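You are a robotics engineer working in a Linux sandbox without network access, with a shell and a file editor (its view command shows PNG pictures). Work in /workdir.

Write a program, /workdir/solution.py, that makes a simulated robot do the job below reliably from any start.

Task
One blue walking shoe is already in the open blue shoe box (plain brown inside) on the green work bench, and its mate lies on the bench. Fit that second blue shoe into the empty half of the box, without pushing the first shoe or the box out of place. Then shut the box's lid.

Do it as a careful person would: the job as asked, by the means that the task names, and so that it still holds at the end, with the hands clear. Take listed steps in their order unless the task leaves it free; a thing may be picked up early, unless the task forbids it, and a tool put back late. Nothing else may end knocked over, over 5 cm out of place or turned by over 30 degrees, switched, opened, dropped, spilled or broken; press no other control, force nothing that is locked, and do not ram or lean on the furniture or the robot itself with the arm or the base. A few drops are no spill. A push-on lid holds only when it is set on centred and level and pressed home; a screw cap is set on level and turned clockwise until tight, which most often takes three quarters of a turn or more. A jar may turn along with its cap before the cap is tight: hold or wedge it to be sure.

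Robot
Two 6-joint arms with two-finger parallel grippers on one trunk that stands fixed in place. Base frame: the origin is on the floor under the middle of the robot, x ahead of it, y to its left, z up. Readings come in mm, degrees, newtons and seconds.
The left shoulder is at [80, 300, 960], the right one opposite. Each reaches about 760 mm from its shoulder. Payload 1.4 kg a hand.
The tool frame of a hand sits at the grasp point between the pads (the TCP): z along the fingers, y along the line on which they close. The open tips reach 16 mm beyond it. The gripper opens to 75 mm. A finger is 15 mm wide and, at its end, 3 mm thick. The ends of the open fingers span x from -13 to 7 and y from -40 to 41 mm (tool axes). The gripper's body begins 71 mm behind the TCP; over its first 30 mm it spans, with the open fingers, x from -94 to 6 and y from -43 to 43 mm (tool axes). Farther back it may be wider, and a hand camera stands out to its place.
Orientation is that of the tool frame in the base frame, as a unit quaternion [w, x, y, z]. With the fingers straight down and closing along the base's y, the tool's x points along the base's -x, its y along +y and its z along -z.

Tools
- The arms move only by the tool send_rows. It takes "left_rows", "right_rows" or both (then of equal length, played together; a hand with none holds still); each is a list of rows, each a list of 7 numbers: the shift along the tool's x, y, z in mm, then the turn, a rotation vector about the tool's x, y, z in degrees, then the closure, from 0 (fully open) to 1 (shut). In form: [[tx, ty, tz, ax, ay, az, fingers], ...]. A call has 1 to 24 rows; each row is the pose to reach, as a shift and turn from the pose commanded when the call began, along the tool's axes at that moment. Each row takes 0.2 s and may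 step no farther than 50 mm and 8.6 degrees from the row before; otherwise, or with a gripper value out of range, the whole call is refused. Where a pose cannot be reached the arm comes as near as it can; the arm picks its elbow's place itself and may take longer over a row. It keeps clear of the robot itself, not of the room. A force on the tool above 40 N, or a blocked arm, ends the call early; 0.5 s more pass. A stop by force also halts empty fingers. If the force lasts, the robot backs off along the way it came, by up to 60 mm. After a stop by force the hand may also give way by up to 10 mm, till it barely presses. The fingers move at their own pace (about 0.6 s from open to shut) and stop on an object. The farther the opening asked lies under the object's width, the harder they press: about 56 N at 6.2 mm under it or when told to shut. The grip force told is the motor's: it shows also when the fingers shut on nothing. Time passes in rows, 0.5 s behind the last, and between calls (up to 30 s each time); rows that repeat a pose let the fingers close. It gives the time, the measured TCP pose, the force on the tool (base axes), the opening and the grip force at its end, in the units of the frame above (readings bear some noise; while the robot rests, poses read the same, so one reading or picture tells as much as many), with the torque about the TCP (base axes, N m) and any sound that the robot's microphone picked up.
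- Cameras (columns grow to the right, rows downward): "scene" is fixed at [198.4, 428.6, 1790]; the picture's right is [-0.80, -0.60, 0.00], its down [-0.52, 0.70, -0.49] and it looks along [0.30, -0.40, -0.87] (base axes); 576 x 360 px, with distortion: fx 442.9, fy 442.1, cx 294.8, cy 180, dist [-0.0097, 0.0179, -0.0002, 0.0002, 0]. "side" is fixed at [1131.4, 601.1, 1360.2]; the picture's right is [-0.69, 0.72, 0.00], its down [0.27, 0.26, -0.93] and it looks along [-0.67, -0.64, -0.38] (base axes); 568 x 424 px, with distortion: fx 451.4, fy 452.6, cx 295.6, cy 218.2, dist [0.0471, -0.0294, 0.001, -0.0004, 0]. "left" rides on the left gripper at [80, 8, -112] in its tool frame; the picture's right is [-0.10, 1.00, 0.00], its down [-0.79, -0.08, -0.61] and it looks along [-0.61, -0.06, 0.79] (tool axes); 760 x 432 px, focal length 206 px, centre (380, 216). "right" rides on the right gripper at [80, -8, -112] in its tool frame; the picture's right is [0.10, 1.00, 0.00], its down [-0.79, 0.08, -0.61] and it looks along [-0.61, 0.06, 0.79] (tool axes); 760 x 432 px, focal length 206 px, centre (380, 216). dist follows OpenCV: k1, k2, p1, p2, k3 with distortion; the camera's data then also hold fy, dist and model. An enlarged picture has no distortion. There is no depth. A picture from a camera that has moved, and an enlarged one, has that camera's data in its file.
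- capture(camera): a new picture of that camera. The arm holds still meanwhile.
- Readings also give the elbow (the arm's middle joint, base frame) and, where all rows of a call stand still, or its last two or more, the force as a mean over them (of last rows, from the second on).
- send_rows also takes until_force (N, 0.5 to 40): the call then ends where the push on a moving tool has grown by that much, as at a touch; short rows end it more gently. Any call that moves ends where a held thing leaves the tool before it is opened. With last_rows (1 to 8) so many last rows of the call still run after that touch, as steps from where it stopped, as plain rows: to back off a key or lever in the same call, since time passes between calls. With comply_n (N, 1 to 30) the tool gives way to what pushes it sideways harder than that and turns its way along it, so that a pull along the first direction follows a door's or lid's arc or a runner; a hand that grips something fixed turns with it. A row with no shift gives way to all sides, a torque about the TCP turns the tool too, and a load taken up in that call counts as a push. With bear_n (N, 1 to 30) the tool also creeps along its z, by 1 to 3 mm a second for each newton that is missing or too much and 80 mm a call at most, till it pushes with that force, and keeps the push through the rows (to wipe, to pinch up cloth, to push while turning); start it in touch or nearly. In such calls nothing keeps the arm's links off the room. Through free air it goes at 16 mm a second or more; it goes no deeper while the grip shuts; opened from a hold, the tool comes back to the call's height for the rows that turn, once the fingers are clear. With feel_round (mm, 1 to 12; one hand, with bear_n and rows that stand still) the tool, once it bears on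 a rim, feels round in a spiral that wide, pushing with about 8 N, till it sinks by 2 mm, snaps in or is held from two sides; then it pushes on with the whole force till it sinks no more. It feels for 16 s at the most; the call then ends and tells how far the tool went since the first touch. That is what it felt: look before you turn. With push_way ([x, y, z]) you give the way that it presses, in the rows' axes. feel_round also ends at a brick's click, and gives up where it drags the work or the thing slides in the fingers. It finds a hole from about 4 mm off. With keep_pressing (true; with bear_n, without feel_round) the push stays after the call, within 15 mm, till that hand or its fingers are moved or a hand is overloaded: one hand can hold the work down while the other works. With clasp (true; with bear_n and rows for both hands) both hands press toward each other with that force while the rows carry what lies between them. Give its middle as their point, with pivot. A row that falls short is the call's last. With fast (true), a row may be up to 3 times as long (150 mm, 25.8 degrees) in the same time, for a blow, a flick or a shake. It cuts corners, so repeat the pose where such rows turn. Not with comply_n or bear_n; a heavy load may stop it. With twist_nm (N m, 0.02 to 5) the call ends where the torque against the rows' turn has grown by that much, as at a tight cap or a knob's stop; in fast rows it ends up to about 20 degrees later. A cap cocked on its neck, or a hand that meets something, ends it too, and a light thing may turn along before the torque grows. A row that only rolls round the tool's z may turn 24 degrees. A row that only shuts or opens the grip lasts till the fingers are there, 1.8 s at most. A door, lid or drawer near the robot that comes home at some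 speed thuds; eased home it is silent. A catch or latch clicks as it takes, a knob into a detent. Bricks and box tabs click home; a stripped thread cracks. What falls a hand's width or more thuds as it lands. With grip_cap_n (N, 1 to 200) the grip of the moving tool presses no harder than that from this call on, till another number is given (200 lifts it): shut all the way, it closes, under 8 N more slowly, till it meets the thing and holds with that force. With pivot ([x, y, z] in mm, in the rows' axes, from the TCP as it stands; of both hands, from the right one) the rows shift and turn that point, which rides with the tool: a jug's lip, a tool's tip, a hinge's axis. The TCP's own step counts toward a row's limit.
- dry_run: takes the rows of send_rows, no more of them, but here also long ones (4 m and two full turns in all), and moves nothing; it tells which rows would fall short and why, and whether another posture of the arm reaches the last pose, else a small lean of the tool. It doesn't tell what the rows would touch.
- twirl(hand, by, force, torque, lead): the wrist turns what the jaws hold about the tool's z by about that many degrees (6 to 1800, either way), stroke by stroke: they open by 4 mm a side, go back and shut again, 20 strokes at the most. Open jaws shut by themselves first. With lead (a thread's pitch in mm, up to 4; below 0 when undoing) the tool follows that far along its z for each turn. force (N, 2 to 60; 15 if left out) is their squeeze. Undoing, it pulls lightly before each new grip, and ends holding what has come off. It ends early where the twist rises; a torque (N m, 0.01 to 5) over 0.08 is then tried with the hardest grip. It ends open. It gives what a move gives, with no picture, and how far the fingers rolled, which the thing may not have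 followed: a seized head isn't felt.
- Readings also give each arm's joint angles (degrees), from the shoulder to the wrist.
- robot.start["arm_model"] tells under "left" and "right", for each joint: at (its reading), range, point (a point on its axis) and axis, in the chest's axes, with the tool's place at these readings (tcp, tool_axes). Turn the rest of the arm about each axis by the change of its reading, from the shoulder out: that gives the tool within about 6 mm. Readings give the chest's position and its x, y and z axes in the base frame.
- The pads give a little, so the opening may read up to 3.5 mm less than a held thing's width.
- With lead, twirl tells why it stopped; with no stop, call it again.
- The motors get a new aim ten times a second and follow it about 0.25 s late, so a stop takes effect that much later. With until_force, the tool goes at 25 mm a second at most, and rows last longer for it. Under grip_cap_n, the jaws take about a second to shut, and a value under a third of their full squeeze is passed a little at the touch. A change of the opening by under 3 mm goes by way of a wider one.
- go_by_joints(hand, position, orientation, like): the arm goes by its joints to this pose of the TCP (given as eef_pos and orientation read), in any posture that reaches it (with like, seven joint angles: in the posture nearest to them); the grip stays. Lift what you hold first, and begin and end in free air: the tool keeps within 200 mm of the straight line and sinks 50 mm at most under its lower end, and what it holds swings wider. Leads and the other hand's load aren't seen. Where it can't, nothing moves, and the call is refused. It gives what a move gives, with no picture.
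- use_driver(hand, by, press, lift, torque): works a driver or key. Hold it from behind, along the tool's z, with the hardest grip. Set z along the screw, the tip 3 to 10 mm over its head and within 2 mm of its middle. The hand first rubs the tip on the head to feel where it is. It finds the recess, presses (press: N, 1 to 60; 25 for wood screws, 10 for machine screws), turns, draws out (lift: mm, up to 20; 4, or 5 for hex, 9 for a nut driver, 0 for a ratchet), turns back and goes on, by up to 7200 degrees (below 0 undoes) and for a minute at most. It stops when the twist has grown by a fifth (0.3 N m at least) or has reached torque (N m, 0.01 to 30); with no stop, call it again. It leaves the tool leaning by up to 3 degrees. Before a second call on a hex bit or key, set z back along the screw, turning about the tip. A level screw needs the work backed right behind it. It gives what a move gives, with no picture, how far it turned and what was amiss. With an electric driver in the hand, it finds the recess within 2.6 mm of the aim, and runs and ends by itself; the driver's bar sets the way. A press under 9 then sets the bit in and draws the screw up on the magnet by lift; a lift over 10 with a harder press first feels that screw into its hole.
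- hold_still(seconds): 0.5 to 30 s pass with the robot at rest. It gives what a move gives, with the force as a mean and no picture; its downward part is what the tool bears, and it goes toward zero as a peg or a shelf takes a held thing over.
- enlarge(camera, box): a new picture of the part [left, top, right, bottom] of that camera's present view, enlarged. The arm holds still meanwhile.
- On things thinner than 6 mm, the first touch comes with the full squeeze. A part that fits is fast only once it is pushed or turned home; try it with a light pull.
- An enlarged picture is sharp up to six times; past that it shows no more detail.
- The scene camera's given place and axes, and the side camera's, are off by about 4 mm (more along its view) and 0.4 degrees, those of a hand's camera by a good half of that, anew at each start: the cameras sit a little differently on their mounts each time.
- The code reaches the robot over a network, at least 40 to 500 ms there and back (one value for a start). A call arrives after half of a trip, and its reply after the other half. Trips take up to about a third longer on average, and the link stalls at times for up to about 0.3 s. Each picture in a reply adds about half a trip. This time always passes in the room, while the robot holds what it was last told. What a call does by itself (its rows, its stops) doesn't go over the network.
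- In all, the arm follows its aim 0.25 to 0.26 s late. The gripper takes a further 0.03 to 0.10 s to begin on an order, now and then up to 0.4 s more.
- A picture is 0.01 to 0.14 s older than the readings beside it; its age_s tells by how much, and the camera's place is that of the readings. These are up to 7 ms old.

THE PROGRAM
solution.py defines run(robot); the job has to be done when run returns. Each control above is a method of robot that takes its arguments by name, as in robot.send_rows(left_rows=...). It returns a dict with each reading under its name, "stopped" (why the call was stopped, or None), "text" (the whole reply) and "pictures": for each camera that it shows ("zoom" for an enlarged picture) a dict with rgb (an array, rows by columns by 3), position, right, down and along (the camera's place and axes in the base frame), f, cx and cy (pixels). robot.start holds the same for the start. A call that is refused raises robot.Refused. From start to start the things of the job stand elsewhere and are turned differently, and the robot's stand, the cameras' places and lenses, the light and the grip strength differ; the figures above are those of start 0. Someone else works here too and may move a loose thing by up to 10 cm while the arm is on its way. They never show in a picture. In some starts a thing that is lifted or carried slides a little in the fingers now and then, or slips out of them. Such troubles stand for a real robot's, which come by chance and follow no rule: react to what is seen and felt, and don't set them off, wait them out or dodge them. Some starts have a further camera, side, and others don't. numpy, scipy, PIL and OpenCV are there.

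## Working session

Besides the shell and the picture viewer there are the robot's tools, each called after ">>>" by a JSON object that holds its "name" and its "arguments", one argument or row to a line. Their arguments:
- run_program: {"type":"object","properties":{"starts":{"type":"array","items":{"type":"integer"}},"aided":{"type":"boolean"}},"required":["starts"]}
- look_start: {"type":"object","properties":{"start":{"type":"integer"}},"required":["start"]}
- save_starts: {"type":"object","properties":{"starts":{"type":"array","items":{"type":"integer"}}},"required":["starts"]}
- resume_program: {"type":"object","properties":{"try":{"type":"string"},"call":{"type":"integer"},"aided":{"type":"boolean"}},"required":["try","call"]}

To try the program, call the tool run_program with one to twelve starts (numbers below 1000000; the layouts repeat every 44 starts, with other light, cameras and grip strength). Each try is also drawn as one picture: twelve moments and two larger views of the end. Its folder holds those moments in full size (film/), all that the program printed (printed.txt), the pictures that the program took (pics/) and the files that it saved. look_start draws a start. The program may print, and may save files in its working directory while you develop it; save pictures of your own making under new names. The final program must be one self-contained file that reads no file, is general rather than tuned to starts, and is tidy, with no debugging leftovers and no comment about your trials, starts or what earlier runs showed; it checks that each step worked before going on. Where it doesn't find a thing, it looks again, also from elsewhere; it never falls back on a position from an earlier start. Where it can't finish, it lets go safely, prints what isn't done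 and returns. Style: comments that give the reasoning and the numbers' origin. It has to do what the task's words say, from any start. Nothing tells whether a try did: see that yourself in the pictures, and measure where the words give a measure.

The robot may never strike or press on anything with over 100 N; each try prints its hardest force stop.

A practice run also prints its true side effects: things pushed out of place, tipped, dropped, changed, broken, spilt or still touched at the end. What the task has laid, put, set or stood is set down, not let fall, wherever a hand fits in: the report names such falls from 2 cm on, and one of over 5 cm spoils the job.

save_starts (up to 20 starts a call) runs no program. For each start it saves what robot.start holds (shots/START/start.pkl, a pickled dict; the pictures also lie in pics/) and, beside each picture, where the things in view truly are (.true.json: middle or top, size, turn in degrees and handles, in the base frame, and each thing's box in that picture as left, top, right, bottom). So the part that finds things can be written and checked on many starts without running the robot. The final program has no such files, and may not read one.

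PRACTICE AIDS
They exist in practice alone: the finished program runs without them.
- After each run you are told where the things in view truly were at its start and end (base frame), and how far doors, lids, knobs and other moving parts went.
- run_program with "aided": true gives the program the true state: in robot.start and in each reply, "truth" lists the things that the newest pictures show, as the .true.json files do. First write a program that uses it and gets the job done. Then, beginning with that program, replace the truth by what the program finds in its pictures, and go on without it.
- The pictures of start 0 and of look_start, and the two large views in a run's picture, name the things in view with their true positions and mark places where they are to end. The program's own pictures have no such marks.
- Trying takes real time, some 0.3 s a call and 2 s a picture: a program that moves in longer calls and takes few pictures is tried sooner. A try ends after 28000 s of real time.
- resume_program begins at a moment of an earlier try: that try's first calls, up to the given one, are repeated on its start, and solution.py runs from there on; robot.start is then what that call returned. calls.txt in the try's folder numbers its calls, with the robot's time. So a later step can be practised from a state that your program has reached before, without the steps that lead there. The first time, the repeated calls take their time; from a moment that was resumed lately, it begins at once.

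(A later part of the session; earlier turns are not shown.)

```bash
cd /workdir/dev/src; cat a_geometry.py b_shapes.py c_arm.py
```

```text
"""Put the second blue shoe into the empty half of the shoe box and shut the lid.

Shapes of the box and the shoes are fitted to the camera pictures.  The same fit tells how far the
cameras and hands are from where they are read.  The shoe is pinched by the wall of its collar.  The
arms are short, so a planner chooses hand and pinch, and has the shoe turned on the bench or handed
over where no single pinch serves.  A fingertip then swings the lid over.  Units: mm and degrees.
"""
import itertools

import cv2
import numpy as np
from scipy.interpolate import CubicSpline
from scipy.ndimage import gaussian_filter1d, maximum_filter1d
from scipy.spatial import ConvexHull
from scipy.spatial.transform import Rotation


class Trouble(Exception):
    """A step of the job could not be done."""


# ---------------------------------------------------------------------------------------------
# Poses: 4 x 4 matrices.  All helpers take stacks of them as well.
# ---------------------------------------------------------------------------------------------

X, Y, Z = np.eye(3)
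inverse = np.linalg.inv


def length(vectors):
    return np.linalg.norm(vectors, axis=-1)


def shift(vector):
    vector = np.asarray(vector, float)
    pose = np.tile(np.eye(4), vector.shape[:-1] + (1, 1))
    pose[..., :3, 3] = vector
    return pose


def turn(vector):
    """The pose that turns by a rotation vector."""
    vector = np.asarray(vector, float)
    pose = shift(np.zeros_like(vector))
    matrices = Rotation.from_rotvec(vector.reshape(-1, 3), degrees=True).as_matrix()
    pose[..., :3, :3] = matrices.reshape(vector.shape + (3,))
    return pose


def about(axis, angle):
    return turn(np.multiply.outer(angle, axis))


def turn_of(pose):
    return Rotation.from_matrix(pose[..., :3, :3]).as_rotvec(degrees=True)


def place_of(pose):
    return pose[..., :3, 3]


def tilt_of(pose):
    return np.degrees(np.arccos(np.clip(pose[..., 2, 2], -1, 1)))


def heading_of(pose):
    return np.degrees(np.arctan2(pose[..., 1, 0], pose[..., 0, 0]))


def apply(pose, points):
    return np.asarray(points, float) @ np.swapaxes(pose[..., :3, :3], -1, -2) + pose[..., None, :3, 3]


def turned_in_place(pose, vector):
    """The pose turned about its own origin by a rotation vector in the base's axes."""
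    return shift(place_of(pose)) @ turn(vector) @ shift(-place_of(pose)) @ pose


def between(first, last, count):
    """So many poses on the straight way from one pose to another, both included."""
    part = np.linspace(0, 1, count)
    swing = np.multiply.outer(part, turn_of(inverse(first) @ last))
    return shift(np.multiply.outer(part, place_of(last) - place_of(first))) @ first @ turn(swing)


def grid(*axes):
    return np.array(list(itertools.product(*axes)), float)


# ---------------------------------------------------------------------------------------------
# The things.  Their sizes were measured in enlarged pictures.
# ---------------------------------------------------------------------------------------------

BENCH_Z = 780.0

# Box frame: origin under its middle, x along it, the hinge on the +y side.
BOX_X, BOX_Y, BOX_H = 155.5, 111.0, 107.0       # half length, half width, height
CARD_THICKNESS = 4.0
BAND = (11.0, 36.0)                             # heights of the cream band round the blue walls
LID_DEPTH, FLAP_INSET, FLAP_DEPTH = 222.0, 6.0, 25.0
LID_OPEN = 150.0                                # where the hinge ends
LID_UPRIGHT = 100.0                             # the fold's friction holds the lid from 70 to 110
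LID_TIPPED = 52.0                               # well past that, so its own weight takes it home

# Shoe frame: origin under its middle, toe to +x.  Rings from the sole up to the collar's inner
# edge, each as x, half width and z at nine stations from the toe to the heel.
SHOE_RINGS = np.array([
    [[125, 113, 79, 36, -9, -53, -91, -116, -125],
     [0, 27, 42, 42.5, 35, 33.5, 34, 23, 0], [6.5, 4, 1.5, 1.5, 2, 1.5, 1, 1, 1]],
    [[125, 113, 79, 36, -9, -54, -91, -117, -125],
     [0, 27, 42, 43, 35, 33, 33.5, 22.5, 0], [16.5, 14, 11.5, 11.5, 12, 11.5, 11, 10.5, 10.5]],
    [[122, 110, 78, 36, -8, -53, -90, -114, -122],
     [0, 24.5, 39, 39.5, 32, 30.5, 31, 21, 0], [22, 20, 17.5, 17.5, 18, 17.5, 17, 16.5, 16]],
    [[103, 91, 63, 23, -19, -59, -92, -115, -122],
     [0, 20, 33.5, 37, 31.5, 30.5, 30.5, 19, 0], [45, 44.5, 42.5, 39.5, 36, 34, 35, 36, 36.5]],
    [[54, 46, 26, -2, -35, -66, -94, -114, -121],
     [0, 12, 23, 29, 30.5, 31, 28, 17.5, 0], [58.5, 56.5, 54.5, 54.5, 52, 51, 54, 57, 57.5]],
    [[-1, -5, -16, -31, -50, -72, -94, -112, -119],
     [0, 9.5, 17.5, 23, 26, 25.5, 21.5, 12.5, 0], [78, 77.5, 73.5, 69.5, 66.5, 67, 71, 76, 78]],
    [[-5, -9, -18, -33, -50, -71, -92, -108, -114],
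     [0, 8.5, 15, 20, 22.5, 22, 18, 10, 0], [76, 74.5, 70.5, 66, 63.5, 64, 68.5, 74, 76.5]],
]).transpose(0, 2, 1)
SHOE_BEND = [0.7, 1.9, 4.3, 2.7, -2.6]          # the middle line's y: a polynomial in x / 125 ...
SHOE_LEAN = 0.036                               # ... plus so much of z
SHOE_MIDDLE = np.array([0.0, 0.0, 35.0])
RING_POINTS = 32

UNKNOWN, BLUE, WHITE, DARK, CARD, ROBOT = range(6)      # what a face looks like


def on_bench(x, y, heading):
    return shift(np.stack(np.broadcast_arrays(x, y, BENCH_Z), -1)) @ about(Z, heading)


def lid_frame(box, angle):
    """Origin in the hinge's middle; the lid lies along -y, and z points out of its blue face."""
    return box @ shift([0, BOX_Y, BOX_H + 1]) @ about(-X, angle)


class Mesh:
    """Triangles with a look for either side, and their edges with the faces that meet there."""

    def __init__(self, points, quads, fronts, backs):
        self.points = np.asarray(points, float)
        self.faces = np.asarray(quads)[:, [[0, 1, 2], [0, 2, 3]]].reshape(-1, 3)
        self.front, self.back = np.repeat(fronts, 2), np.repeat(backs, 2)
        beside = {}
        for index, face in enumerate(self.faces):
            for edge in itertools.combinations(sorted(face), 2):
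                beside.setdefault(edge, []).append(index)
        self.edges = np.array(list(beside))
        self.beside = np.array([(faces[0], faces[-1]) for faces in beside.values()])

    @classmethod
    def of_panels(cls, panels):
        corners, fronts, backs = zip(*panels)
        points, index = np.unique(np.reshape(corners, (-1, 3)), axis=0, return_inverse=True)
        return cls(points, index.reshape(-1, 4), fronts, backs)


def shoe_surface():
    """The right shoe as rings of points, from the bottom up."""
    closed = np.concatenate([SHOE_RINGS, (SHOE_RINGS * [1, -1, 1])[:, -2::-1]], axis=1)
    stations = np.linspace(0, 1, closed.shape[1])
    rings = CubicSpline(stations, closed, axis=1, bc_type="periodic")(np.arange(RING_POINTS) / RING_POINTS)
    upper = CubicSpline(np.arange(4), rings[2:6])(np.linspace(0, 3, 8))
    rings = np.concatenate([rings[:2], upper, rings[6:]])
    rings[..., 1] += np.polyval(SHOE_BEND, rings[..., 0] / 125) + SHOE_LEAN * rings[..., 2]
    return rings


def shoe_mesh(rings):
    n = RING_POINTS
    sole = [(i, n - 1 - i, n - 2 - i, i + 1) for i in range(n // 2 - 1)]
    sides = [(j + i, j + (i + 1) % n, j + n + (i + 1) % n, j + n + i)
             for j in range(0, n * (len(rings) - 1), n) for i in range(n)]
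    fronts = [WHITE] * (len(sole) + 2 * n) + [BLUE] * (len(sides) - 2 * n)
    return Mesh(rings.reshape(-1, 3), sole + sides, fronts, [DARK] * len(fronts))


def box_mesh():
    corners = [(-BOX_X, -BOX_Y), (BOX_X, -BOX_Y), (BOX_X, BOX_Y), (-BOX_X, BOX_Y)]
    heights = (0, *BAND, BOX_H)
    panels = [([(*corner, 0) for corner in corners[::-1]], BLUE, CARD)]
    for a, b in zip(corners, corners[1:] + corners[:1]):
        for low, high, look in zip(heights, heights[1:], (BLUE, WHITE, BLUE)):
            panels.append(([(*a, low), (*b, low), (*b, high), (*a, high)], look, CARD))
    return Mesh.of_panels(panels)


def lid_mesh():
    x, y, fold = BOX_X, -LID_DEPTH, FLAP_INSET - LID_DEPTH
    end = x - FLAP_INSET
    return Mesh.of_panels([
        ([(-x, y, 0), (x, y, 0), (x, 0, 0), (-x, 0, 0)], BLUE, CARD),
        ([(-end, fold, -FLAP_DEPTH), (end, fold, -FLAP_DEPTH), (end, fold, 0), (-end, fold, 0)], CARD, CARD)])


SHOE_SURFACE = shoe_surface()
RIGHT_SHOE = shoe_mesh(SHOE_SURFACE)
LEFT_SHOE = shoe_mesh(SHOE_SURFACE[:, ::-1] * [1, -1, 1])
BOX, LID = box_mesh(), lid_mesh()

# For clearances, things at rest are blocks (low corner, high corner) and moving ones are balls.
WALL_BLOCKS = [((-BOX_X, -BOX_Y, 0), (BOX_X, CARD_THICKNESS - BOX_Y, BOX_H)),
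               ((-BOX_X, BOX_Y - CARD_THICKNESS, 0), (BOX_X, BOX_Y, BOX_H)),
               ((-BOX_X, -BOX_Y, 0), (CARD_THICKNESS - BOX_X, BOX_Y, BOX_H)),
               ((BOX_X - CARD_THICKNESS, -BOX_Y, 0), (BOX_X, BOX_Y, BOX_H))]
LID_BLOCKS = [((-BOX_X, -LID_DEPTH, -2), (BOX_X, 0, 2)),
              ((-BOX_X, -LID_DEPTH, -FLAP_DEPTH), (BOX_X, FLAP_INSET - LID_DEPTH, 0))]
SHOE_BLOCKS = [((-125, -35, 0), (5, 33, 78)), ((0, -44, 0), (125, 44, 40)), ((0, -30, 0), (80, 30, 66))]
SHOE_BALLS = np.concatenate([
    np.c_[SHOE_SURFACE[1, :, :2] * [0.93, 0.8], np.full((RING_POINTS, 2), 9.0)],
    [(-95, 0, 48, 30), (-60, 0, 36, 33), (-15, 0, 42, 35), (25, 0, 35, 35), (60, 0, 29, 29), (95, 3, 25, 24)]])


# ---------------------------------------------------------------------------------------------
# The arms.  Lengths and ranges are those of robot.start["arm_model"].  A posture is six angles,
# counted alike for both arms: swing, shoulder, elbow, wrist pitch, wrist yaw and roll.
# ---------------------------------------------------------------------------------------------

SIDE = {"left": 1, "right": -1}
OTHER = {"left": "right", "right": "left"}
SHOULDER_OUT, UPPER_ARM, FOREARM, WRIST = 20.0, 264.0, 252.2, 74.0
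ELBOW_STRAIGHT = 13.76
WRIST_TO_TCP = np.array([44.0, 0.0, 166.3])
# The elbow stops 14 degrees short of straight, where small steps would need large swings.
LOWEST = np.array([-120, -70, ELBOW_STRAIGHT + 14, -88, -88, -118])
HIGHEST = np.array([120, 118, 175, 88, 88, 118])
# Roughly how far the hand travels for a degree of each joint.
MM_PER_DEGREE = np.array([8.0, 8.0, 6.5, 4.5, 3.5, 2.5])
FULL_GAP = 75.0

# Balls (x, y, z, radius) that cover the hand, in the tool frame.  A finger is a wedge that widens
# toward -x; its y counts outward from its pad, and its first four balls are its tip.
FINGER_BALLS = np.array([(x, y, z, radius) for z, y, radius, xs in (
    (13, 1.5, 3.5, (-8, 1)), (2, 3, 5, (-13, -1)), (-12, 5, 6.5, (-24, -12, -1)),
    (-27, 8, 9, (-37, -20, -4)), (-45, 12, 12, (-52, -30, -6)), (-60, 13, 13, (-80, -56, -32, -6))) for x in xs])
BODY_BALLS = np.array([(x, y, -68, 13) for x in (-81, -56, -32, -6) for y in (-30, 30)]
                      + [(-84, 0, -88, 18), (-8, 0, -68, 15)]
                      + [(-44, 0, z, 31) for z in (-95, -120, -145, -175)]
                      + [(x, 0, -120, 8) for x in range(-4, 70, 14)])       # the camera's stalk
FINGERS = 2 * len(FINGER_BALLS)         # an arm's balls begin with those of the fingers
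FINGERTIPS = 8
TRUNK_BLOCKS = [((-100, -430, 0), (170, 430, 875)), ((-65, -30, 0), (0, 30, 2000))]    # beam and mast


def arm_base(hand):
    return np.array([60.0, 300.0 * SIDE[hand], 960.0])


def arm_frames(hand, posture):
    """Poses of the shoulder, the elbow, the wrist's pitch and yaw joints, and the tool."""
    swing, lift, bend, pitch, yaw, roll = np.moveaxis(np.asarray(posture, float), -1, 0)
    shoulder = shift(arm_base(hand)) @ about(Z, swing) @ shift(SHOULDER_OUT * X) @ about(Y, lift)
    elbow = shoulder @ shift(UPPER_ARM * Z) @ about(Y, bend - ELBOW_STRAIGHT)
    wrist = elbow @ shift(FOREARM * Z) @ about(Y, pitch + ELBOW_STRAIGHT)
    palm = wrist @ shift(WRIST * Z)
    return shoulder, elbow, wrist, palm, palm @ about(-X, yaw) @ about(Z, roll) @ shift(WRIST_TO_TCP)


def tool_of(hand, posture):
    return arm_frames(hand, posture)[-1]


def posture_for(hand, tool):
    """The elbow-up posture for a tool pose.  Out of reach, the elbow comes out straight."""
    axes = tool[..., :3, :3]
    x, y, z = np.moveaxis(place_of(tool) - axes @ WRIST_TO_TCP - arm_base(hand), -1, 0)
    swing = np.arctan2(y, x)
    axes = about(-Z, np.degrees(swing))[..., :3, :3] @ axes
    yaw = np.arcsin(np.clip(axes[..., 1, 2], -1, 1))
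    roll = np.arctan2(axes[..., 1, 0], axes[..., 1, 1])
    slope = np.arctan2(axes[..., 0, 2], axes[..., 2, 2]) % (2 * np.pi)
    out, up = np.hypot(x, y) - SHOULDER_OUT - WRIST * np.sin(slope), z - WRIST * np.cos(slope)
    cosine = (out ** 2 + up ** 2 - UPPER_ARM ** 2 - FOREARM ** 2) / (2 * UPPER_ARM * FOREARM)
    bend = np.arccos(np.clip(cosine, -1, 1))
    lift = np.arctan2(out, up) - np.arctan2(FOREARM * np.sin(bend), UPPER_ARM + FOREARM * np.cos(bend))
    bend = bend + np.radians(ELBOW_STRAIGHT)
    return np.degrees(np.stack([swing, lift, bend, slope - lift - bend, yaw, roll], -1))


def slack_of(posture):
    """Degrees left to the nearest limit.  Near straight, the elbow's gain little reach, so count less."""
    return np.minimum((posture - LOWEST) * [1, 1, 0.45, 1, 1, 1], HIGHEST - posture).min(-1)


def travel(first, last):
    return length((last - first) * MM_PER_DEGREE)


def moved_balls(pose, balls):
    centres = apply(pose, balls[:, :3])
    return np.concatenate([centres, np.broadcast_to(balls[:, 3:], centres.shape[:-1] + (1,))], -1)


def hand_balls(hand, gap):
    finger = FINGER_BALLS + [0, gap / 2, 0, 0]
    fingers = np.stack([finger, finger * [1, -1, 1, 1]], 1).reshape(-1, 4)
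    return np.concatenate([fingers, BODY_BALLS, [(90, 8 * SIDE[hand], -119, 17)]])


def arm_balls(hand, posture, gap):
    """Balls that cover a whole arm, in the base frame."""
    shoulder, elbow, _, palm, tool = arm_frames(hand, posture)
    upper_arm = np.array([(0, 0, 110, 34), (0, 0, 180, 34), (0, 0, UPPER_ARM, 50)])
    forearm = np.array([(-45, 0, 45, 42), (-35, 0, 105, 30), (-23, 0, 155, 30), (-11, 0, 205, 32), (0, 0, FOREARM, 44)])
    yaw_motor = np.array([(-60.0, 0, -4, 41)])
    return np.concatenate([moved_balls(tool, hand_balls(hand, gap)), moved_balls(palm, yaw_motor),
                           moved_balls(elbow, forearm), moved_balls(shoulder, upper_arm)], -2)
```

```bash
cd /workdir/dev/src; cat d_vision.py
```

```text
# ---------------------------------------------------------------------------------------------
# Pictures, and the outlines that things ought to have in them
# ---------------------------------------------------------------------------------------------

def soft_step(value):
    return 0.5 + 0.5 * np.tanh(value)


def hues_of(rgb):
    """Logarithms of blue over red, green over red and brightness: shade changes only the last."""
    logs = np.log(cv2.GaussianBlur(rgb.astype(np.float32), (0, 0), 0.8) + 10)
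    return np.dstack([logs[..., 2] - logs[..., 0], logs[..., 1] - logs[..., 0], logs.mean(2)])


def colour_cast(picture):
    """A camera's tint, from the floor, walls and robot that fill the lighter half of a whole picture."""
    hues = hues_of(picture["rgb"])[::4, ::4].reshape(-1, 3)
    light = hues[hues[:, 2] > np.median(hues[:, 2])]
    return np.clip(np.percentile(light, 65, axis=0), [-0.22, -0.08, 0], [0.08, 0.06, 0])


class View:
    """One picture, free of distortion, with maps of how blue and how card-like its pixels are."""

    def __init__(self, camera, picture, cast, carrier):
        self.camera, self.focal = camera, picture["f"]
        self.centre = np.array([picture["cx"], picture["cy"]]) - 0.5
        pose = shift(picture["position"])
        pose[:3, :3] = Rotation.from_matrix(np.c_[picture["right"], picture["down"], picture["along"]]).as_matrix()
        self.pose, self.mount = pose, inverse(carrier) @ pose
        rgb = np.ascontiguousarray(picture["rgb"])
        if picture.get("dist") is not None:
            lens, ideal = ([[self.focal, 0, self.centre[0]], [0, fy, self.centre[1]], [0, 0, 1]]
                           for fy in (picture["fy"], self.focal))
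            rgb = cv2.undistort(rgb, np.array(lens), np.array(picture["dist"], float), None, np.array(ideal))
        self.size = np.array(rgb.shape[1::-1])
        blue_red, green_red, light = np.moveaxis(hues_of(rgb) - cast, -1, 0)
        # Against the cast, blue things lie near +0.45 in blue over red; card near -0.28, and near -0.11
        # in green over red, where the bench is over 0 and wood under -0.25.
        blue = soft_step((blue_red - 0.2) / 0.09)
        card = soft_step((-0.09 - blue_red) / 0.06) * soft_step((0.11 - np.abs(green_red + 0.12)) / 0.03)
        self.maps = np.dstack([blue, card, blue_red, 1.5 * green_red, 0.5 * light]).astype(np.float32)

    @property
    def eye(self):
        return place_of(self.pose)

    def depth(self, points):
        return (points - self.eye) @ self.pose[:3, 2]

    def project(self, points):
        local = (points - self.eye) @ self.pose[:3, :3]
        return self.centre + self.focal * local[..., :2] / np.maximum(local[..., 2:], 1)

    def rays(self, pixels):
        return np.c_[(pixels - self.centre) / self.focal, np.ones(len(pixels))] @ self.pose[:3, :3].T

    def shows(self, pixels, border=6):
        return ((pixels > border) & (pixels < self.size - border)).all(-1)

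    def sample(self, pixels):
        pixels = np.clip(pixels, -9, 9999).astype(np.float32)
        return np.dstack([cv2.remap(self.maps[..., part], pixels, None, cv2.INTER_LINEAR,
                                    borderMode=cv2.BORDER_REPLICATE) for part in (slice(0, 2), slice(2, 5))])


def first_hits(eye, rays, things):
    """The depth at which each ray first meets one of the (mesh, pose) pairs, and the look there."""
    depths, looks = np.full(len(rays), np.inf), np.full(len(rays), UNKNOWN)
    rays = rays.astype(np.float32)
    for mesh, pose in things:
        a, b, c = (apply(pose, mesh.points) - eye).astype(np.float32)[mesh.faces.T]
        normal = np.cross(b - a, c - a)
        offset = (normal * a).sum(1)
        inside = np.ones((len(rays), len(a)), bool)
        for p, q in ((a, b), (b, c), (c, a)):
            inside &= rays @ (np.cross(p, q - p).T * np.sign(offset)) > 0
        ray, face = np.nonzero(inside)
        depth = offset[face] / (rays[ray] * normal[face]).sum(1)
        np.minimum.at(depths, ray, depth)
        nearest = depth <= depths[ray]
        looks[ray[nearest]] = np.where(offset < 0, mesh.front, mesh.back)[face[nearest]]
    return depths, looks


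def ball_hits(eye, rays, balls):
    """The depth at which each ray first meets a ball, leaving out those of the camera's own mount."""
    balls = balls[length(balls[:, :3] - eye) > balls[:, 3] + 25]
    centres = balls[:, :3] - eye
    along = (rays / length(rays)[:, None]) @ centres.T
    reach = balls[:, 3] + 0.008 * length(centres)       # a fixed camera sees the arm a little off
    hit = (along > 0) & ((centres ** 2).sum(1) - along ** 2 < reach ** 2)
    return np.where(hit, along - balls[:, 3], np.inf).min(1, initial=np.inf) / length(rays)


def outline_of(view, mesh, pose, things, spacing, aside):
    """Points on the visible edges of a thing: their places, their normals in the picture, and the
    looks that lie so many pixels to either side."""
    points = apply(pose, mesh.points)
    a, b, c = points[mesh.faces.T]
    looks = np.where((np.cross(b - a, c - a) * (a - view.eye)).sum(1) < 0, mesh.front, mesh.back)
    one, other = mesh.beside.T
    first, last = points[mesh.edges[(one == other) | (looks[one] != looks[other])].T]
    # Cut the edges into short pieces, then keep those that fall at even steps in the picture.
    pieces = np.ceil(length(last - first) / 3).astype(int)
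    edge = np.repeat(np.arange(len(pieces)), pieces)
    step = ((last - first) / pieces[:, None])[edge]
    places = first[edge] + step * (np.arange(len(edge)) - (np.cumsum(pieces) - pieces)[edge] + 0.5)[:, None]
    pixels = view.project(places)
    tangents = view.project(places + step) - pixels
    spans = length(tangents) * (view.shows(pixels) & (view.depth(places) > 25))
    keep = np.diff(np.floor(np.cumsum(spans) / spacing), prepend=0) > 0
    places, pixels = places[keep], pixels[keep]
    normals = tangents[keep, ::-1] * [1, -1] / spans[keep, None]
    rays = view.rays(np.concatenate([pixels, pixels - aside * normals, pixels + aside * normals]))
    depths, sides = (part.reshape(3, -1) for part in first_hits(view.eye, rays, things))
    keep = (depths[0] > view.depth(places) - 3) & ((sides[1] != sides[2]) | (sides[1] == CARD))
    return places[keep], normals[keep], sides[1:, keep].T


def edge_evidence(before, after, sides):
    """From 0 to 1: how well pairs of samples, a row for each edge point, show the expected edge."""
    change = after - before
    contrast = np.tanh((change[..., 2:] ** 2).sum(-1) / 0.15 ** 2)

    def toward(look):
        return ((sides[:, 1] == look).astype(np.float32) - (sides[:, 0] == look))[:, None]

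    card = np.where(sides[:, :1] == CARD, before[..., 1], 1) * np.where(sides[:, 1:] == CARD, after[..., 1], 1)
    return np.select(
        [toward(BLUE) != 0, (sides == CARD).any(1)[:, None], toward(WHITE) != 0],
        [np.clip(1.4 * toward(BLUE) * change[..., 0], 0, 1), 0.9 * card * contrast,
         0.6 * contrast * (toward(WHITE) * change[..., 4] > 0) * (1 - np.abs(change[..., 0]))])


# ---------------------------------------------------------------------------------------------
# What is where
# ---------------------------------------------------------------------------------------------

MESHES = {"box": BOX, "lid": LID, "first": LEFT_SHOE, "shoe": RIGHT_SHOE}

# How far each part may be from where it is thought to be: three shifts and three turns, in its axes.
SPREADS = {
    "scene": (4, 4, 4, 0.25, 0.25, 0.25), "side": (4, 4, 4, 0.25, 0.25, 0.25),
    "left": (4, 4, 4, 2.8, 2.8, 2.8), "right": (4, 4, 4, 2.8, 2.8, 2.8),
    "box": (8, 8, 0, 0, 0, 2.5), "lid": (0, 0, 0, 3, 0, 0), "first": (3, 3, 0, 0, 0, 1), "shoe": (8, 8, 0, 0, 0, 4)}
HELD_SPREAD = (4, 3, 4, 5, 5, 5)
TUMBLED_SPREAD = (8, 8, 8, 10, 6, 6)


def nudge(six):
    return shift(six[:3]) @ turn(six[3:])


class World:
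    """The poses of things, hands and cameras, each in the frame of what carries it.

    A hand's or a fixed camera's own pose is its error against its reading.
    """

    def __init__(self):
        self.read = {}          # tool poses and fixed cameras' places as the robot tells them
        self.postures, self.gaps = {}, {}
        self.own = {name: np.eye(4) for name in ("scene", "side", "left", "right")}
        self.carrier = {"lid": "box", "first": "box"}
        self.random = np.random.default_rng(0)

    def pose(self, name):
        if name in self.carrier:
            return self.pose(self.carrier[name]) @ self.own[name]
        return self.read.get(name, np.eye(4)) @ self.own[name]

    def things(self, but=()):
        return {name: (mesh, self.pose(name)) for name, mesh in MESHES.items() if name in self.own and name not in but}

    @property
    def lid_angle(self):
        return (np.degrees(np.arctan2(self.own["lid"][1, 2], self.own["lid"][1, 1])) + 90) % 360 - 90

    @lid_angle.setter
    def lid_angle(self, angle):
        self.own["lid"] = lid_frame(np.eye(4), angle)

    def arm(self, hand):
        return arm_balls(hand, self.postures[hand], self.gaps[hand])

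    def robot(self):
        """Both arms' balls, with those of the hands where the hands truly are."""
        parts = []
        for hand in SIDE:
            balls = moved_balls(self.pose(hand), hand_balls(hand, self.gaps[hand]))
            parts += [balls, self.arm(hand)[len(balls):]]
        return np.concatenate(parts)

    def aim(self, views):
        for view in views:
            view.pose = self.pose(view.camera) @ view.mount

    def spread(self, name):
        if name == "shoe" and name in self.carrier:
            return HELD_SPREAD
        if name == "shoe" and tilt_of(self.own[name]) > 0.01:
            return TUMBLED_SPREAD
        return SPREADS[name]

    def edges(self, views):
        """For each view and thing: its visible edge points in its own frame, normals and sides."""
        self.aim(views)
        things, robot = self.things(), self.robot()
        for view, (name, (mesh, pose)) in itertools.product(views, things.items()):
            places, normals, sides = outline_of(view, mesh, pose, things.values(), 7, 1.5)
            seen = ball_hits(view.eye, view.rays(view.project(places)), robot) > view.depth(places)
            if seen.any():
                yield view, name, apply(inverse(pose), places[seen]), normals[seen], sides[seen]

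    def fit(self, views):
        """Moves things, hands and cameras till the outlines lie on the edges in all the pictures.

        Gives, for each camera and thing, the evidence at each point of the outline that is in view.
        """
        cameras = sorted({view.camera for view in views})
        names = cameras + list(self.things())
        spreads = np.array([self.spread(name) for name in names], float)
        free = spreads > 0
        owner = np.nonzero(free)[0]
        expected = {name: np.eye(4) if name in cameras else self.own[name] for name in names}

        def adopt(unknowns):
            """The unknowns count in spreads.  A held shoe turns about the pinch."""
            moves = np.zeros_like(spreads)
            moves[free] = unknowns * spreads[free]
            for name, move in zip(names, map(nudge, moves)):
                self.own[name] = move @ expected[name] if self.carrier.get(name) in SIDE else expected[name] @ move
            self.aim(views)

        def across(unknowns):
            adopt(unknowns)
            return np.concatenate([(view.project(apply(self.pose(name), places)) * normals).sum(1)
                                   for view, name, places, normals, _ in edges])

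        unknowns = np.zeros(len(owner))
        # Each round looks for the edges in a narrower band round the outlines.
        for reach, wide, narrow in ((60, 0.6, 0.25), (36, 0.35, 0.12), (16, 0.12, 0.03), (9, 0.03, 0.01)):
            adopt(unknowns)
            edges = list(self.edges(views))
            if not edges:
                return {}
            offsets = np.arange(-reach, reach + 1.0)
            evidence, blur = [], []
            for view, name, places, normals, sides in edges:
                places = apply(self.pose(name), places)
                steps = np.arange(-reach - 1.5, reach + 2)[:, None]
                strip = view.sample(view.project(places)[:, None] + steps * normals[:, None])
                evidence.append(edge_evidence(strip[:, :-3], strip[:, 3:], sides))
                blur.append(np.hypot(1.0, view.focal / view.depth(places)))     # a pixel, and 1 mm of shape
            evidence, blur = np.concatenate(evidence), np.concatenate(blur)
            here = across(unknowns)
            slopes = np.stack([across(unknowns + 0.01 * one) - here for one in np.eye(len(owner))], 1) / 0.01
            change = np.zeros(len(owner))
            if reach > 30:
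                for index, name in enumerate(names):
                    if name in SIDE:
                        change[owner == index] = self.best_guess(evidence, slopes[:, owner == index], wide / 0.6)
            for scale in np.geomspace(wide, narrow, 7):
                sigma = np.hypot(scale * length(slopes), blur)[:, None]
                nearby = evidence * np.exp(-0.5 * ((offsets - (slopes @ change)[:, None]) / sigma) ** 2)
                mass = nearby.sum(1) + 1e-9
                # Neighbouring points err alike, so each counts as a third of a measurement.
                weighted = slopes.T * (mass / (mass + 0.6) / sigma[:, 0] ** 2 / 3)
                change = np.linalg.solve(weighted @ slopes + np.eye(len(owner)),
                                         weighted @ (nearby @ offsets / mass) - unknowns)
            unknowns = unknowns + change
        adopt(unknowns)
        found = np.split(nearby.max(1), np.cumsum([len(edge[2]) for edge in edges])[:-1])
        return {(view.camera, name): part for (view, name, *_), part in zip(edges, found)}

    def best_guess(self, evidence, slopes, scale):
        """A hand may be off so far that edges get mixed up, so many guesses at its error are tried."""
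        moved = np.flatnonzero(length(slopes) > 0.5)
        table = gaussian_filter1d(maximum_filter1d(evidence[moved], 5, axis=1), 2.5, axis=1)
        table[:, [0, -1]] = table.mean(1, keepdims=True)
        best = np.zeros((1, slopes.shape[1]))
        for step in (1.0, 0.35, 0.15):
            guesses = self.random.choice(best, 1200) + scale * step * self.random.normal(size=(1200, best.shape[1]))
            columns = np.rint(slopes[moved] @ guesses.T + table.shape[1] // 2).clip(0, table.shape[1] - 1)
            score = np.take_along_axis(table, columns.astype(int), 1).sum(0) - (guesses ** 2).sum(1)
            best = guesses[np.argsort(-score)[:20]]
        return best[0]

    def hiding(self, view, but):
        """Coarse maps of a view: the depth of what is known to be there, and where that is blue."""
        columns, rows = np.meshgrid(*(np.arange(2, size, 4) for size in view.size))
        rays = view.rays(np.c_[columns.ravel(), rows.ravel()])
        depths, looks = first_hits(view.eye, rays, self.things(but).values())
        depths = np.minimum(depths, ball_hits(view.eye, rays, self.robot()))
        blue = cv2.dilate((looks == BLUE).reshape(rows.shape).astype(np.uint8), np.ones((3, 3), np.uint8))
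        return depths.reshape(rows.shape), blue > 0

    def sweep(self, view, parts, turns, places, but):
        """Scores of a group of (mesh, pose) parts, for each of these turns at each of these places."""
        hidden_from, taken = self.hiding(view, but)
        scores = np.zeros((len(turns), len(places)))
        # An outline changes little with the place, so one serves all places that lie in much the same direction.
        size = 0.3 * length(places.mean(0) - view.eye)
        cells = np.unique(np.floor(places / size), axis=0, return_inverse=True)[1].ravel()
        for cell, (index, turned) in itertools.product(np.unique(cells), enumerate(turns)):
            members = np.flatnonzero((cells == cell) & view.shows(view.project(places)) & (view.depth(places) > 80))
            if not len(members):
                continue
            middle = places[members].mean(0)
            mm = view.focal / view.depth(middle)
            things = [(mesh, shift(middle) @ turned @ pose) for mesh, pose in parts]
            outlines = [outline_of(view, mesh, pose, things, 16 * mm, 8 * mm) for mesh, pose in things]
            points, normals, sides = map(np.concatenate, zip(*outlines))
            if not len(points):
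                continue
            points = points[:, None] + places[members] - middle
            pixels = view.project(points)
            evidence = edge_evidence(*(view.sample(pixels + way * 8 * mm * normals[:, None]) for way in (-1, 1)), sides)
            column, row = np.moveaxis(np.clip(pixels // 4, 0, np.array(taken.shape[::-1]) - 1).astype(int), -1, 0)
            seen = view.shows(pixels) & (view.depth(points) < hidden_from[row, column] + 15) & ~taken[row, column]
            scores[index, members] = ((evidence - 0.15) * seen).sum(0)
        return scores

    def candidates(self, views, parts, turns, places, but, count):
        """The best few poses of a sweep through all views, no two of them alike."""
        self.aim(views)
        scores = sum(self.sweep(view, parts, turns, places, but) for view in views)
        for _ in range(count):
            index, place = np.unravel_index(np.argmax(scores), scores.shape)
            if scores[index, place] <= 0:
                return
            yield shift(places[place]) @ turns[index]
            alike = length(turn_of(inverse(turns[index]) @ turns)) < 25
            scores[np.ix_(alike, length(places - places[place]) < 45)] = 0

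    def best_fit(self, views, name, poses, judged):
        """Fits from each of these poses of one thing, and keeps the fit that explains most edges."""
        before, best = dict(self.own), (-np.inf, dict(self.own), {})
        for pose in list(poses):
            self.own = {**before, name: pose}
            found = self.fit(views)
            score = sum((part - 0.3).sum() for (_, thing), part in found.items() if thing in judged)
            if score > best[0]:
                best = score, self.own, found
        self.own = best[1]
        return best[2]

    def find_box(self, views):
        """Searches all the bench within the arms' reach for the box."""
        if "lid" not in self.own:
            self.lid_angle = LID_OPEN
        self.own.setdefault("first", shift([0, BOX_Y / 2 - 2, CARD_THICKNESS]))
        self.own.setdefault("box", shift(np.zeros(3)))
        places = grid(np.arange(280, 860, 16), np.arange(-560, 560, 16), [BENCH_Z])
        parts = [(BOX, np.eye(4)), (LID, self.own["lid"]), (LEFT_SHOE, self.own["first"])]
        group = ("box", "lid", "first")
        poses = self.candidates(views, parts, about(Z, np.arange(0, 360, 6)), places, group, 4)
        return self.best_fit(views, "box", poses, group)

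    def find_shoe(self, views):
        """Searches the bench for the loose shoe, standing on its sole."""
        places = grid(np.arange(220, 860, 10), np.arange(-700, 700, 10), [BENCH_Z])
        in_box = np.abs(apply(inverse(self.pose("box")), places))
        places = places[(in_box[:, 0] > BOX_X + 25) | (in_box[:, 1] > BOX_Y + 25)]
        poses = self.candidates(views, [(RIGHT_SHOE, np.eye(4))], about(Z, np.arange(0, 360, 10)), places, ("shoe",), 4)
        return self.best_fit(views, "shoe", poses, ("shoe",))


def agreement(found, things, cameras=None):
    """The mean evidence along the outlines of these things; nothing if too little of them is in view."""
    parts = [part for (camera, thing), part in found.items() if thing in things and camera in (cameras or (camera,))]
    return sum(part.sum() for part in parts) / max(sum(map(len, parts)), 20)
```

```bash
cd /workdir/dev; cat src/e_plan.py; cat x_base.py; cat common.py; cat t_find.py; cat build.sh
```

```text
# ---------------------------------------------------------------------------------------------
# Room to move
# ---------------------------------------------------------------------------------------------

FREE_RADIUS = 740.0     # the bench's front, which the robot is stood up to, is free of tall things
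LOW_THINGS = 36.0       # brushes and cloths lie about; only fingers and the shoe go lower than they
ROOMY = 25.0            # clearance on long moves: the arm strays by up to 2 cm from its path


class Room:
    """What an arm has to keep clear of."""

    def __init__(self, blocks, outline, balls=None):
        frames = np.array([frame for frame, group in blocks for _ in group])
        corners = np.array([block for _, group in blocks for block in group], float)
        self.into = inverse(frames @ shift(corners.mean(1)))
        self.half = (corners[:, 1] - corners[:, 0]) / 2
        self.balls = balls
        # Furniture stands behind the work, so all within the hull of robot and work is free of it.
        ring = apply(about(Z, np.arange(0, 360, 20)), [FREE_RADIUS * X])[:, 0]
        self.fence = ConvexHull(np.concatenate([ring, outline])[:, :2]).equations

    def around(self, balls):
        """How far each ball is from touching anything but the bench."""
        centres = balls[..., :3].reshape(-1, 3)
        gap = ROOMY - (centres[:, :2] @ self.fence[:, :2].T + self.fence[:, 2]).max(1)
        for into, half in zip(self.into, self.half):
            outside = np.abs(apply(into, centres)) - half
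            gap = np.minimum(gap, length(np.maximum(outside, 0)) + np.minimum(outside.max(1), 0))
        if self.balls is not None:
            others = self.balls[:, :3]
            squares = (centres ** 2).sum(1)[:, None] + (others ** 2).sum(1) - 2 * centres @ others.T
            gap = np.minimum(gap, (np.sqrt(np.abs(squares)) - self.balls[:, 3]).min(1))
        return gap.reshape(balls.shape[:-1]) - balls[..., 3]

    def for_arm(self, hand, posture, gap):
        balls = arm_balls(hand, posture, gap)
        above = balls[..., 2] - balls[..., 3] - BENCH_Z
        above[..., FINGERS:] -= LOW_THINGS - 10
        return np.minimum(self.around(balls), above).min(-1)

    def for_shoe(self, shoe):
        return self.around(moved_balls(shoe, SHOE_BALLS)).min(-1)


def height_of(shoe):
    """Of the shoe's lowest point over the bench."""
    return apply(shoe, RIGHT_SHOE.points[::2])[..., 2].min(-1) - BENCH_Z


def shortfall(value, wanted, least):
    """A cost: nothing from `wanted` up, 1 at `least`, and out of the question below that."""
    return np.where(value < least, np.inf, (np.maximum(wanted - value, 0) / (wanted - least)) ** 2)


def pose_cost(room, hand, tools, gap, wanted=ROOMY, least=4.0):
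    """How hard it is for the arm to stand at these tool poses."""
    postures = posture_for(hand, tools)
    cost = shortfall(slack_of(postures), 16, 2)
    reached = np.isfinite(cost)
    if reached.any():
        cost[reached] += 2 * shortfall(room.for_arm(hand, postures[reached], gap), wanted, least)
    return cost


def joint_steps(first, last, step):
    return np.linspace(first, last, int(travel(first, last) / step) + 2)


def find_way(clearance, first, last, random):
    """The postures of a short way that keeps clear, straight in the joints from one to the next."""
    ends = np.array([first, last])
    at_ends = clearance(ends)

    def is_free(a, b, margin):
        for step in (90, 14):
            steps = joint_steps(a, b, step)
            # An end may lie close to something; the way then has to draw away from it.
            near_end = (at_ends - 1.5 + 0.08 * travel(steps[:, None], ends)).min(1)
            if (clearance(steps) < np.minimum(margin, near_end)).any():
                return False
        return True

    for margin, spread in ((ROOMY, 120), (ROOMY, 250), (0.6 * ROOMY, 200), (0.3 * ROOMY, 250)):
        if is_free(first, last, margin):
            return [first, last]
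        stops = first + random.uniform(-0.1, 1.1, (900, 1)).clip(0, 1) * (last - first)
        stops += random.normal(size=stops.shape) * random.uniform(15, spread, (900, 1)) / MM_PER_DEGREE
        stops = stops[slack_of(stops) > 4]
        stops = stops[clearance(stops) > margin]
        stops = stops[np.argsort(travel(first, stops) + travel(stops, last))][:160]
        outward, inward = [], []
        for stop in stops:
            leaves, arrives = is_free(first, stop, margin), is_free(stop, last, margin)
            if leaves and arrives:
                return [first, stop, last]
            outward += [stop] * leaves
            inward += [stop] * arrives
        pairs = sorted(itertools.product(outward, inward),
                       key=lambda pair: travel(first, pair[0]) + travel(*pair) + travel(pair[1], last))
        for a, b in pairs[:400]:
            if is_free(a, b, margin):
                return [first, a, b, last]
    raise Trouble("there is no free way for the arm")


# ---------------------------------------------------------------------------------------------
# Ways to hold the shoe and to bring it into the box
# ---------------------------------------------------------------------------------------------

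PINCH_GAP = 38.0        # open so far, the inner finger goes down the middle of the 46 mm opening
RELEASE_GAP = 24.0
ABOVE_PINCH = 58.0      # from here the fingertips clear the collar by 15 mm
WALL_LEAN = 7.0         # the collar's wall leans in by this much where the pads meet it


def wall_pinch(wall, facing, slope, x, lean):
    """The tool, in the shoe's frame, with the collar's left (1) or right (-1) wall between its pads.

    The hand's camera is toward the heel (facing 0) or the toe (180), and the hand slopes that way.
    It leans over the opening by `lean`.
    """
    # 14 mm under its edge, the wall stands 28 mm from the middle.
    return shift([x, 28 * wall - 1, 52]) @ about(X, lean * wall) @ about(Z, facing) @ about(Y, 180 - slope)


# A hand that leans more than the wall reaches farther; the shoe rocks into line as the pads close.
PINCH_KINDS = np.concatenate([
    grid((1, -1), (0,), (-15, 0, 15, 25, 35, 45, 52), (-52, -72), (WALL_LEAN, 22)),
    grid((1, -1), (180,), (-15, 0, 15, 25, 35, 43), (-58, -38), (WALL_LEAN, 22))])
PINCHES = np.array([wall_pinch(*kind) for kind in PINCH_KINDS])
HOLDS = inverse([wall_pinch(*kind[:4], WALL_LEAN) for kind in PINCH_KINDS])     # the shoe in the tool's frame
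PINCH_DRAWBACK = 0.6 * (PINCH_KINDS[:, 4] > WALL_LEAN) + 0.4 * (PINCH_KINDS[:, 2] < 0)


def above(shoe, pinch):
    """Where the tool waits before it comes down over the collar."""
    return shoe @ shift(ABOVE_PINCH * Z) @ pinch


def pinch_cost(room, hand, shoe, pinches):
    """For each pinch, how hard it is to take the shoe up, or to set it down, at this pose."""
    shoe = shoe[..., None, :, :]
    return np.maximum(pose_cost(room, hand, shoe @ pinches, PINCH_GAP),
                      pose_cost(room, hand, above(shoe, pinches), PINCH_GAP))


def outward_axis(hand, tool):
    """Turned about this level axis through its TCP, the tool reaches farther: the wrist nears the shoulder."""
    axis = np.cross(place_of(tool) - arm_base(hand), Z)
    return axis / length(axis)[..., None]


# Ways down into the box: the shoe's roll, then its place along the box and its lean at the bottom,
# and the same over the rim.  Higher up the arm reaches less far, so it may have to lean more there.
DESCENTS = np.array([row for row in grid((0, 9, 18), (-10, 0, 10), (0, 5), (-24, -12, 0, 12, 24), (0, 8, 16, 26))
                     if row[4] >= row[2]])
DESCENT_DRAWBACK = (np.abs(DESCENTS) / [22, 100, 25, 250, 60]).sum(1)
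DESCENT_STEPS = 9
OVER_RIM = 24.0


def descent(room, hand, hold, goal):
    """The cost and the tool poses of the best way down to `goal`, for a shoe at `hold` in the tool."""
    level = goal @ inverse(hold)
    outward = outward_axis(hand, level)
    sideways = goal[:3, 0] * np.sign(goal[:3, 0] @ outward)
    roll, low_place, low_lean, high_place, high_lean = DESCENTS.T[:, :, None, None]
    part = np.linspace(1, 0, DESCENT_STEPS)[:, None]
    tools = shift((low_place + part * (high_place - low_place)) * goal[:3, 0]) @ level
    tools = turned_in_place(tools, roll * sideways + (low_lean + part * (high_lean - low_lean)) * outward)
    postures = posture_for(hand, tools[:, -1])
    usable = slack_of(postures) > 0
    if not usable.any():
        return np.inf, None
    tools = tools[usable]
    heights = CARD_THICKNESS + part * (BOX_H + OVER_RIM - CARD_THICKNESS)
    tools = shift((heights - height_of(tools @ hold)[..., None]) * Z) @ tools
    postures = posture_for(hand, tools)
    cost = DESCENT_DRAWBACK[usable] + 1.5 * shortfall(slack_of(postures).min(1), 14, 0)
    best = np.argsort(cost)[:90]
    if not np.isfinite(cost[best[0]]):
        return np.inf, None
    cost[best] += 3 * shortfall(room.for_shoe(tools[best] @ hold).min(1), 11, 0)
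    best = best[np.argsort(cost[best])[:20]]
    cost[best] += 3 * shortfall(room.for_arm(hand, postures[best], RELEASE_GAP).min(1), 18, 0)
    index = best[np.argmin(cost[best])]
    return cost[index], tools[index]


import numpy as np, pickle, cv2
from scipy.spatial.transform import Rotation as Rot
np.set_printoptions(suppress=True,precision=1,linewidth=200)
def pose(R=np.eye(3),t=(0,0,0)):
    T=np.eye(4);T[:3,:3]=R;T[:3,3]=t;return T
def turn(v): return Rot.from_rotvec(np.asarray(v,float),degrees=True).as_matrix()
def rv(R): return Rot.from_matrix(R).as_rotvec(degrees=True)
def flat(x,y,yaw,z=780.): return pose(turn([0,0,yaw]),(x,y,z))
inv=np.linalg.inv
SG={'left':1,'right':-1}
def fk(h,q):
    a,s,e,w,b,r=q; d=lambda x:np.array([np.sin(np.radians(x)),0,np.cos(np.radians(x))])
    Rz=turn([0,0,a]);R=Rz@turn([0,s+e+w,0])@turn([-b,0,0])@turn([0,0,r])
    W=np.array([60,300*SG[h],960])+Rz@(np.array([20,0,0])+264*d(s)+252.2*d(s+e-13.76)+74*d(s+e+w))
    return pose(R,W+R@[44,0,166.3])
def ik(h,T):
    R=T[:3,:3];W=T[:3,3]-R@[44,0,166.3]-[60,300*SG[h],960];a=np.degrees(np.arctan2(W[1],W[0]));Q=turn([0,0,-a])@R
    b=np.degrees(np.arcsin(Q[1,2]));f=np.arctan2(Q[0,2],Q[2,2])%(2*np.pi);r=np.degrees(np.arctan2(Q[1,0],Q[1,1]))
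    x=np.hypot(W[0],W[1])-20-74*np.sin(f);z=W[2]-74*np.cos(f);c=(x*x+z*z-264**2-252.2**2)/(2*264*252.2)
    e=np.arccos(c);s=np.arctan2(x,z)-np.arctan2(252.2*np.sin(e),264+252.2*c);s,e,f=np.degrees([s,e,f]);e+=13.76
    return np.array([a,s,e,f-s-e,b,r])
class Bot:
    def __init__(s,robot): s.r=robot;s.s=dict(robot.start);s.g={'left':0,'right':0};s.log=[]
    def T(s,h):
        q=s.s[h+'_orientation'];return pose(Rot.from_quat([q[1],q[2],q[3],q[0]]).as_matrix(),s.s[h+'_eef_pos'])
    def q(s,h):
        j=s.s[h+'_joint angles'];g=SG[h];return np.array([-g*j[0],j[1],j[3],j[4],g*(j[5]-90),-g*j[6]])
    def rows(s,h,Ts,**k):
        M=inv(s.T(h));rows=[[*map(float,(M@T)[:3,3]),*map(float,rv((M@T)[:3,:3])),s.g[h]] for T in Ts]
        r=s.r.send_rows(**{h+'_rows':rows},**k);s.s.update(r)
        if r['stopped']:print('STOP',r['stopped'])
        return r
    def go(s,h,T,step=30,fix=1,joint=False,say=True):
        for k in range(fix+1):
            A=s.T(h);d=T[:3,3]-A[:3,3];w=rv(T[:3,:3]@A[:3,:3].T)
            n=int(max(np.linalg.norm(d)/step,np.linalg.norm(w)/(step/5))*(1.3 if joint else 1))+1
            Ts=[fk(h,ik(h,A)+(ik(h,T)-ik(h,A))*u) if joint else pose(turn(w*u)@A[:3,:3],A[:3,3]+d*u) for u in np.arange(1,n+1)/n]
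            for i in range(0,n,24): s.rows(h,Ts[i:i+24])
            A=s.T(h)
            if say: print(' err',A[:3,3]-T[:3,3],rv(A[:3,:3]@T[:3,:3].T),'F',s.s[h+'_contact_force'],end=';')
        if say: print()
    def grip(s,h,g,**k): s.g[h]=g;s.rows(h,[s.T(h)]*3,**k)
    def snap(s,tag,cam,c=None,r=150):
        if c is None: o=s.r.capture(camera=cam);p=o['pictures'][cam]
        else:
            p=s.r.start['pictures'][cam];P=np.array(c)-p['position'];z=P@p['along'];u=p['cx']+p['f']*(P@p['right'])/z;v=p['cy']+p['f']*(P@p['down'])/z;R=r*p['f']/z;H,W=p['rgb'].shape[:2]
            o=s.r.enlarge(camera=cam,box=[int(max(0,u-R)),int(max(0,v-R)),int(min(W,u+R)),int(min(H,v+R))]);p=o['pictures']['zoom']
        s.log.append(dict(tag=tag,cam=cam,pic=p,truth=o.get('truth'),state={k:v for k,v in s.s.items() if k not in('pictures','truth')}));return o.get('truth')
    def save(s): pickle.dump(s.log,open('log.pkl','wb'))
def shoes(th): return [(t['centre'],t['yaw'],t['tilt'],t['foot_top_z']) for t in th if t['name']=='walking shoe']
def lid(th): return [t['now'] for t in th if t['name'].endswith('box lid')]
import pickle, json, glob, os, numpy as np, cv2
def load(s):
    d=pickle.load(open(f'/workdir/shots/{s}/start.pkl','rb'))
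    th=[]
    for f in sorted(glob.glob(f'/workdir/shots/{s}/pics/*.true.json')):
        t=json.load(open(f))['things']
        if len(t)>len(th): th=t
    return d,th
def parse(th):
    """box (x,y,yaw), lid angle, loose shoe (x,y,yaw)"""
    lid=[t for t in th if t['name'].endswith('box lid')]
    b=[t for t in th if t['name']=='blue shoe box']
    if b: c=b[0].get('centre',b[0].get('top')); box=np.array([c[0],c[1],b[0]['yaw']])
    else:
        a=-np.array(lid[0]['axis']); box=np.array([lid[0]['pivot'][0]+111*a[1],lid[0]['pivot'][1]-111*a[0],np.degrees(np.arctan2(a[1],a[0]))])
    sh=[t for t in th if t['name']=='walking shoe']
    sh.sort(key=lambda t:np.hypot(t['centre'][0]-box[0],t['centre'][1]-box[1]))
    return box,(lid[0]['now'] if lid else 150.),np.array(sh[-1]['centre'][:2]+[sh[-1]['yaw']])
def starts():
    return sorted(int(s) for s in os.listdir('/workdir/shots'))
def sheet(ims,n,path,size=None):
    if size: ims=[cv2.resize(i,size,interpolation=cv2.INTER_AREA) for i in ims]
    H=max(i.shape[0] for i in ims); W=max(i.shape[1] for i in ims)
    o=np.zeros((H*((len(ims)+n-1)//n),W*n,3),np.uint8)
    for k,i in enumerate(ims): o[k//n*H:k//n*H+i.shape[0],k%n*W:k%n*W+i.shape[1]]=i
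    cv2.imwrite(path,o)
from sol import *
from common import *
import time,sys
np.set_printoptions(suppress=True,precision=1,linewidth=200)
def mkworld(d):
    w=World()
    for h in SIDE:
        j=d[h+'_joint angles'];g=SIDE[h];w.postures[h]=np.array([-g*j[0],j[1],j[3],j[4],g*(j[5]-90),-g*j[6]]);w.gaps[h]=d[h+'_finger_gap']
        q=d[h+'_orientation'];T=shift(d[h+'_eef_pos']);T[:3,:3]=Rotation.from_quat(q,scalar_first=True).as_matrix();w.read[h]=T
    return w
def err(T,g): return np.array([*(T[:2,3]-g[:2]),(heading_of(T)-g[2]+180)%360-180])
if __name__=='__main__':
  c=sys.argv[1]
  for s in (list(map(int,sys.argv[2:])) or starts()):
    d,th=load(s); b,l,g=parse(th); w=mkworld(d);p=d['pictures'][c]; w.read[c]=shift(p['position'])
    v=View(c,p,colour_cast(p),w.read[c]);t=time.time()
    f=w.find_box([v]);t1=time.time();f2=w.find_shoe([v])
    print(s,'box',err(w.pose('box'),b),'%.0f'%(w.lid_angle-l),'%.2f'%agreement(f,('box','lid')),'shoe',err(w.pose('shoe'),g) if 'shoe' in w.own else None,'%.2f'%agreement(f2,('shoe',)),flush=True)
  print(t1-t,time.time()-t1)
cd /workdir/dev; cat src/[a-z]_*.py > sol.py
```

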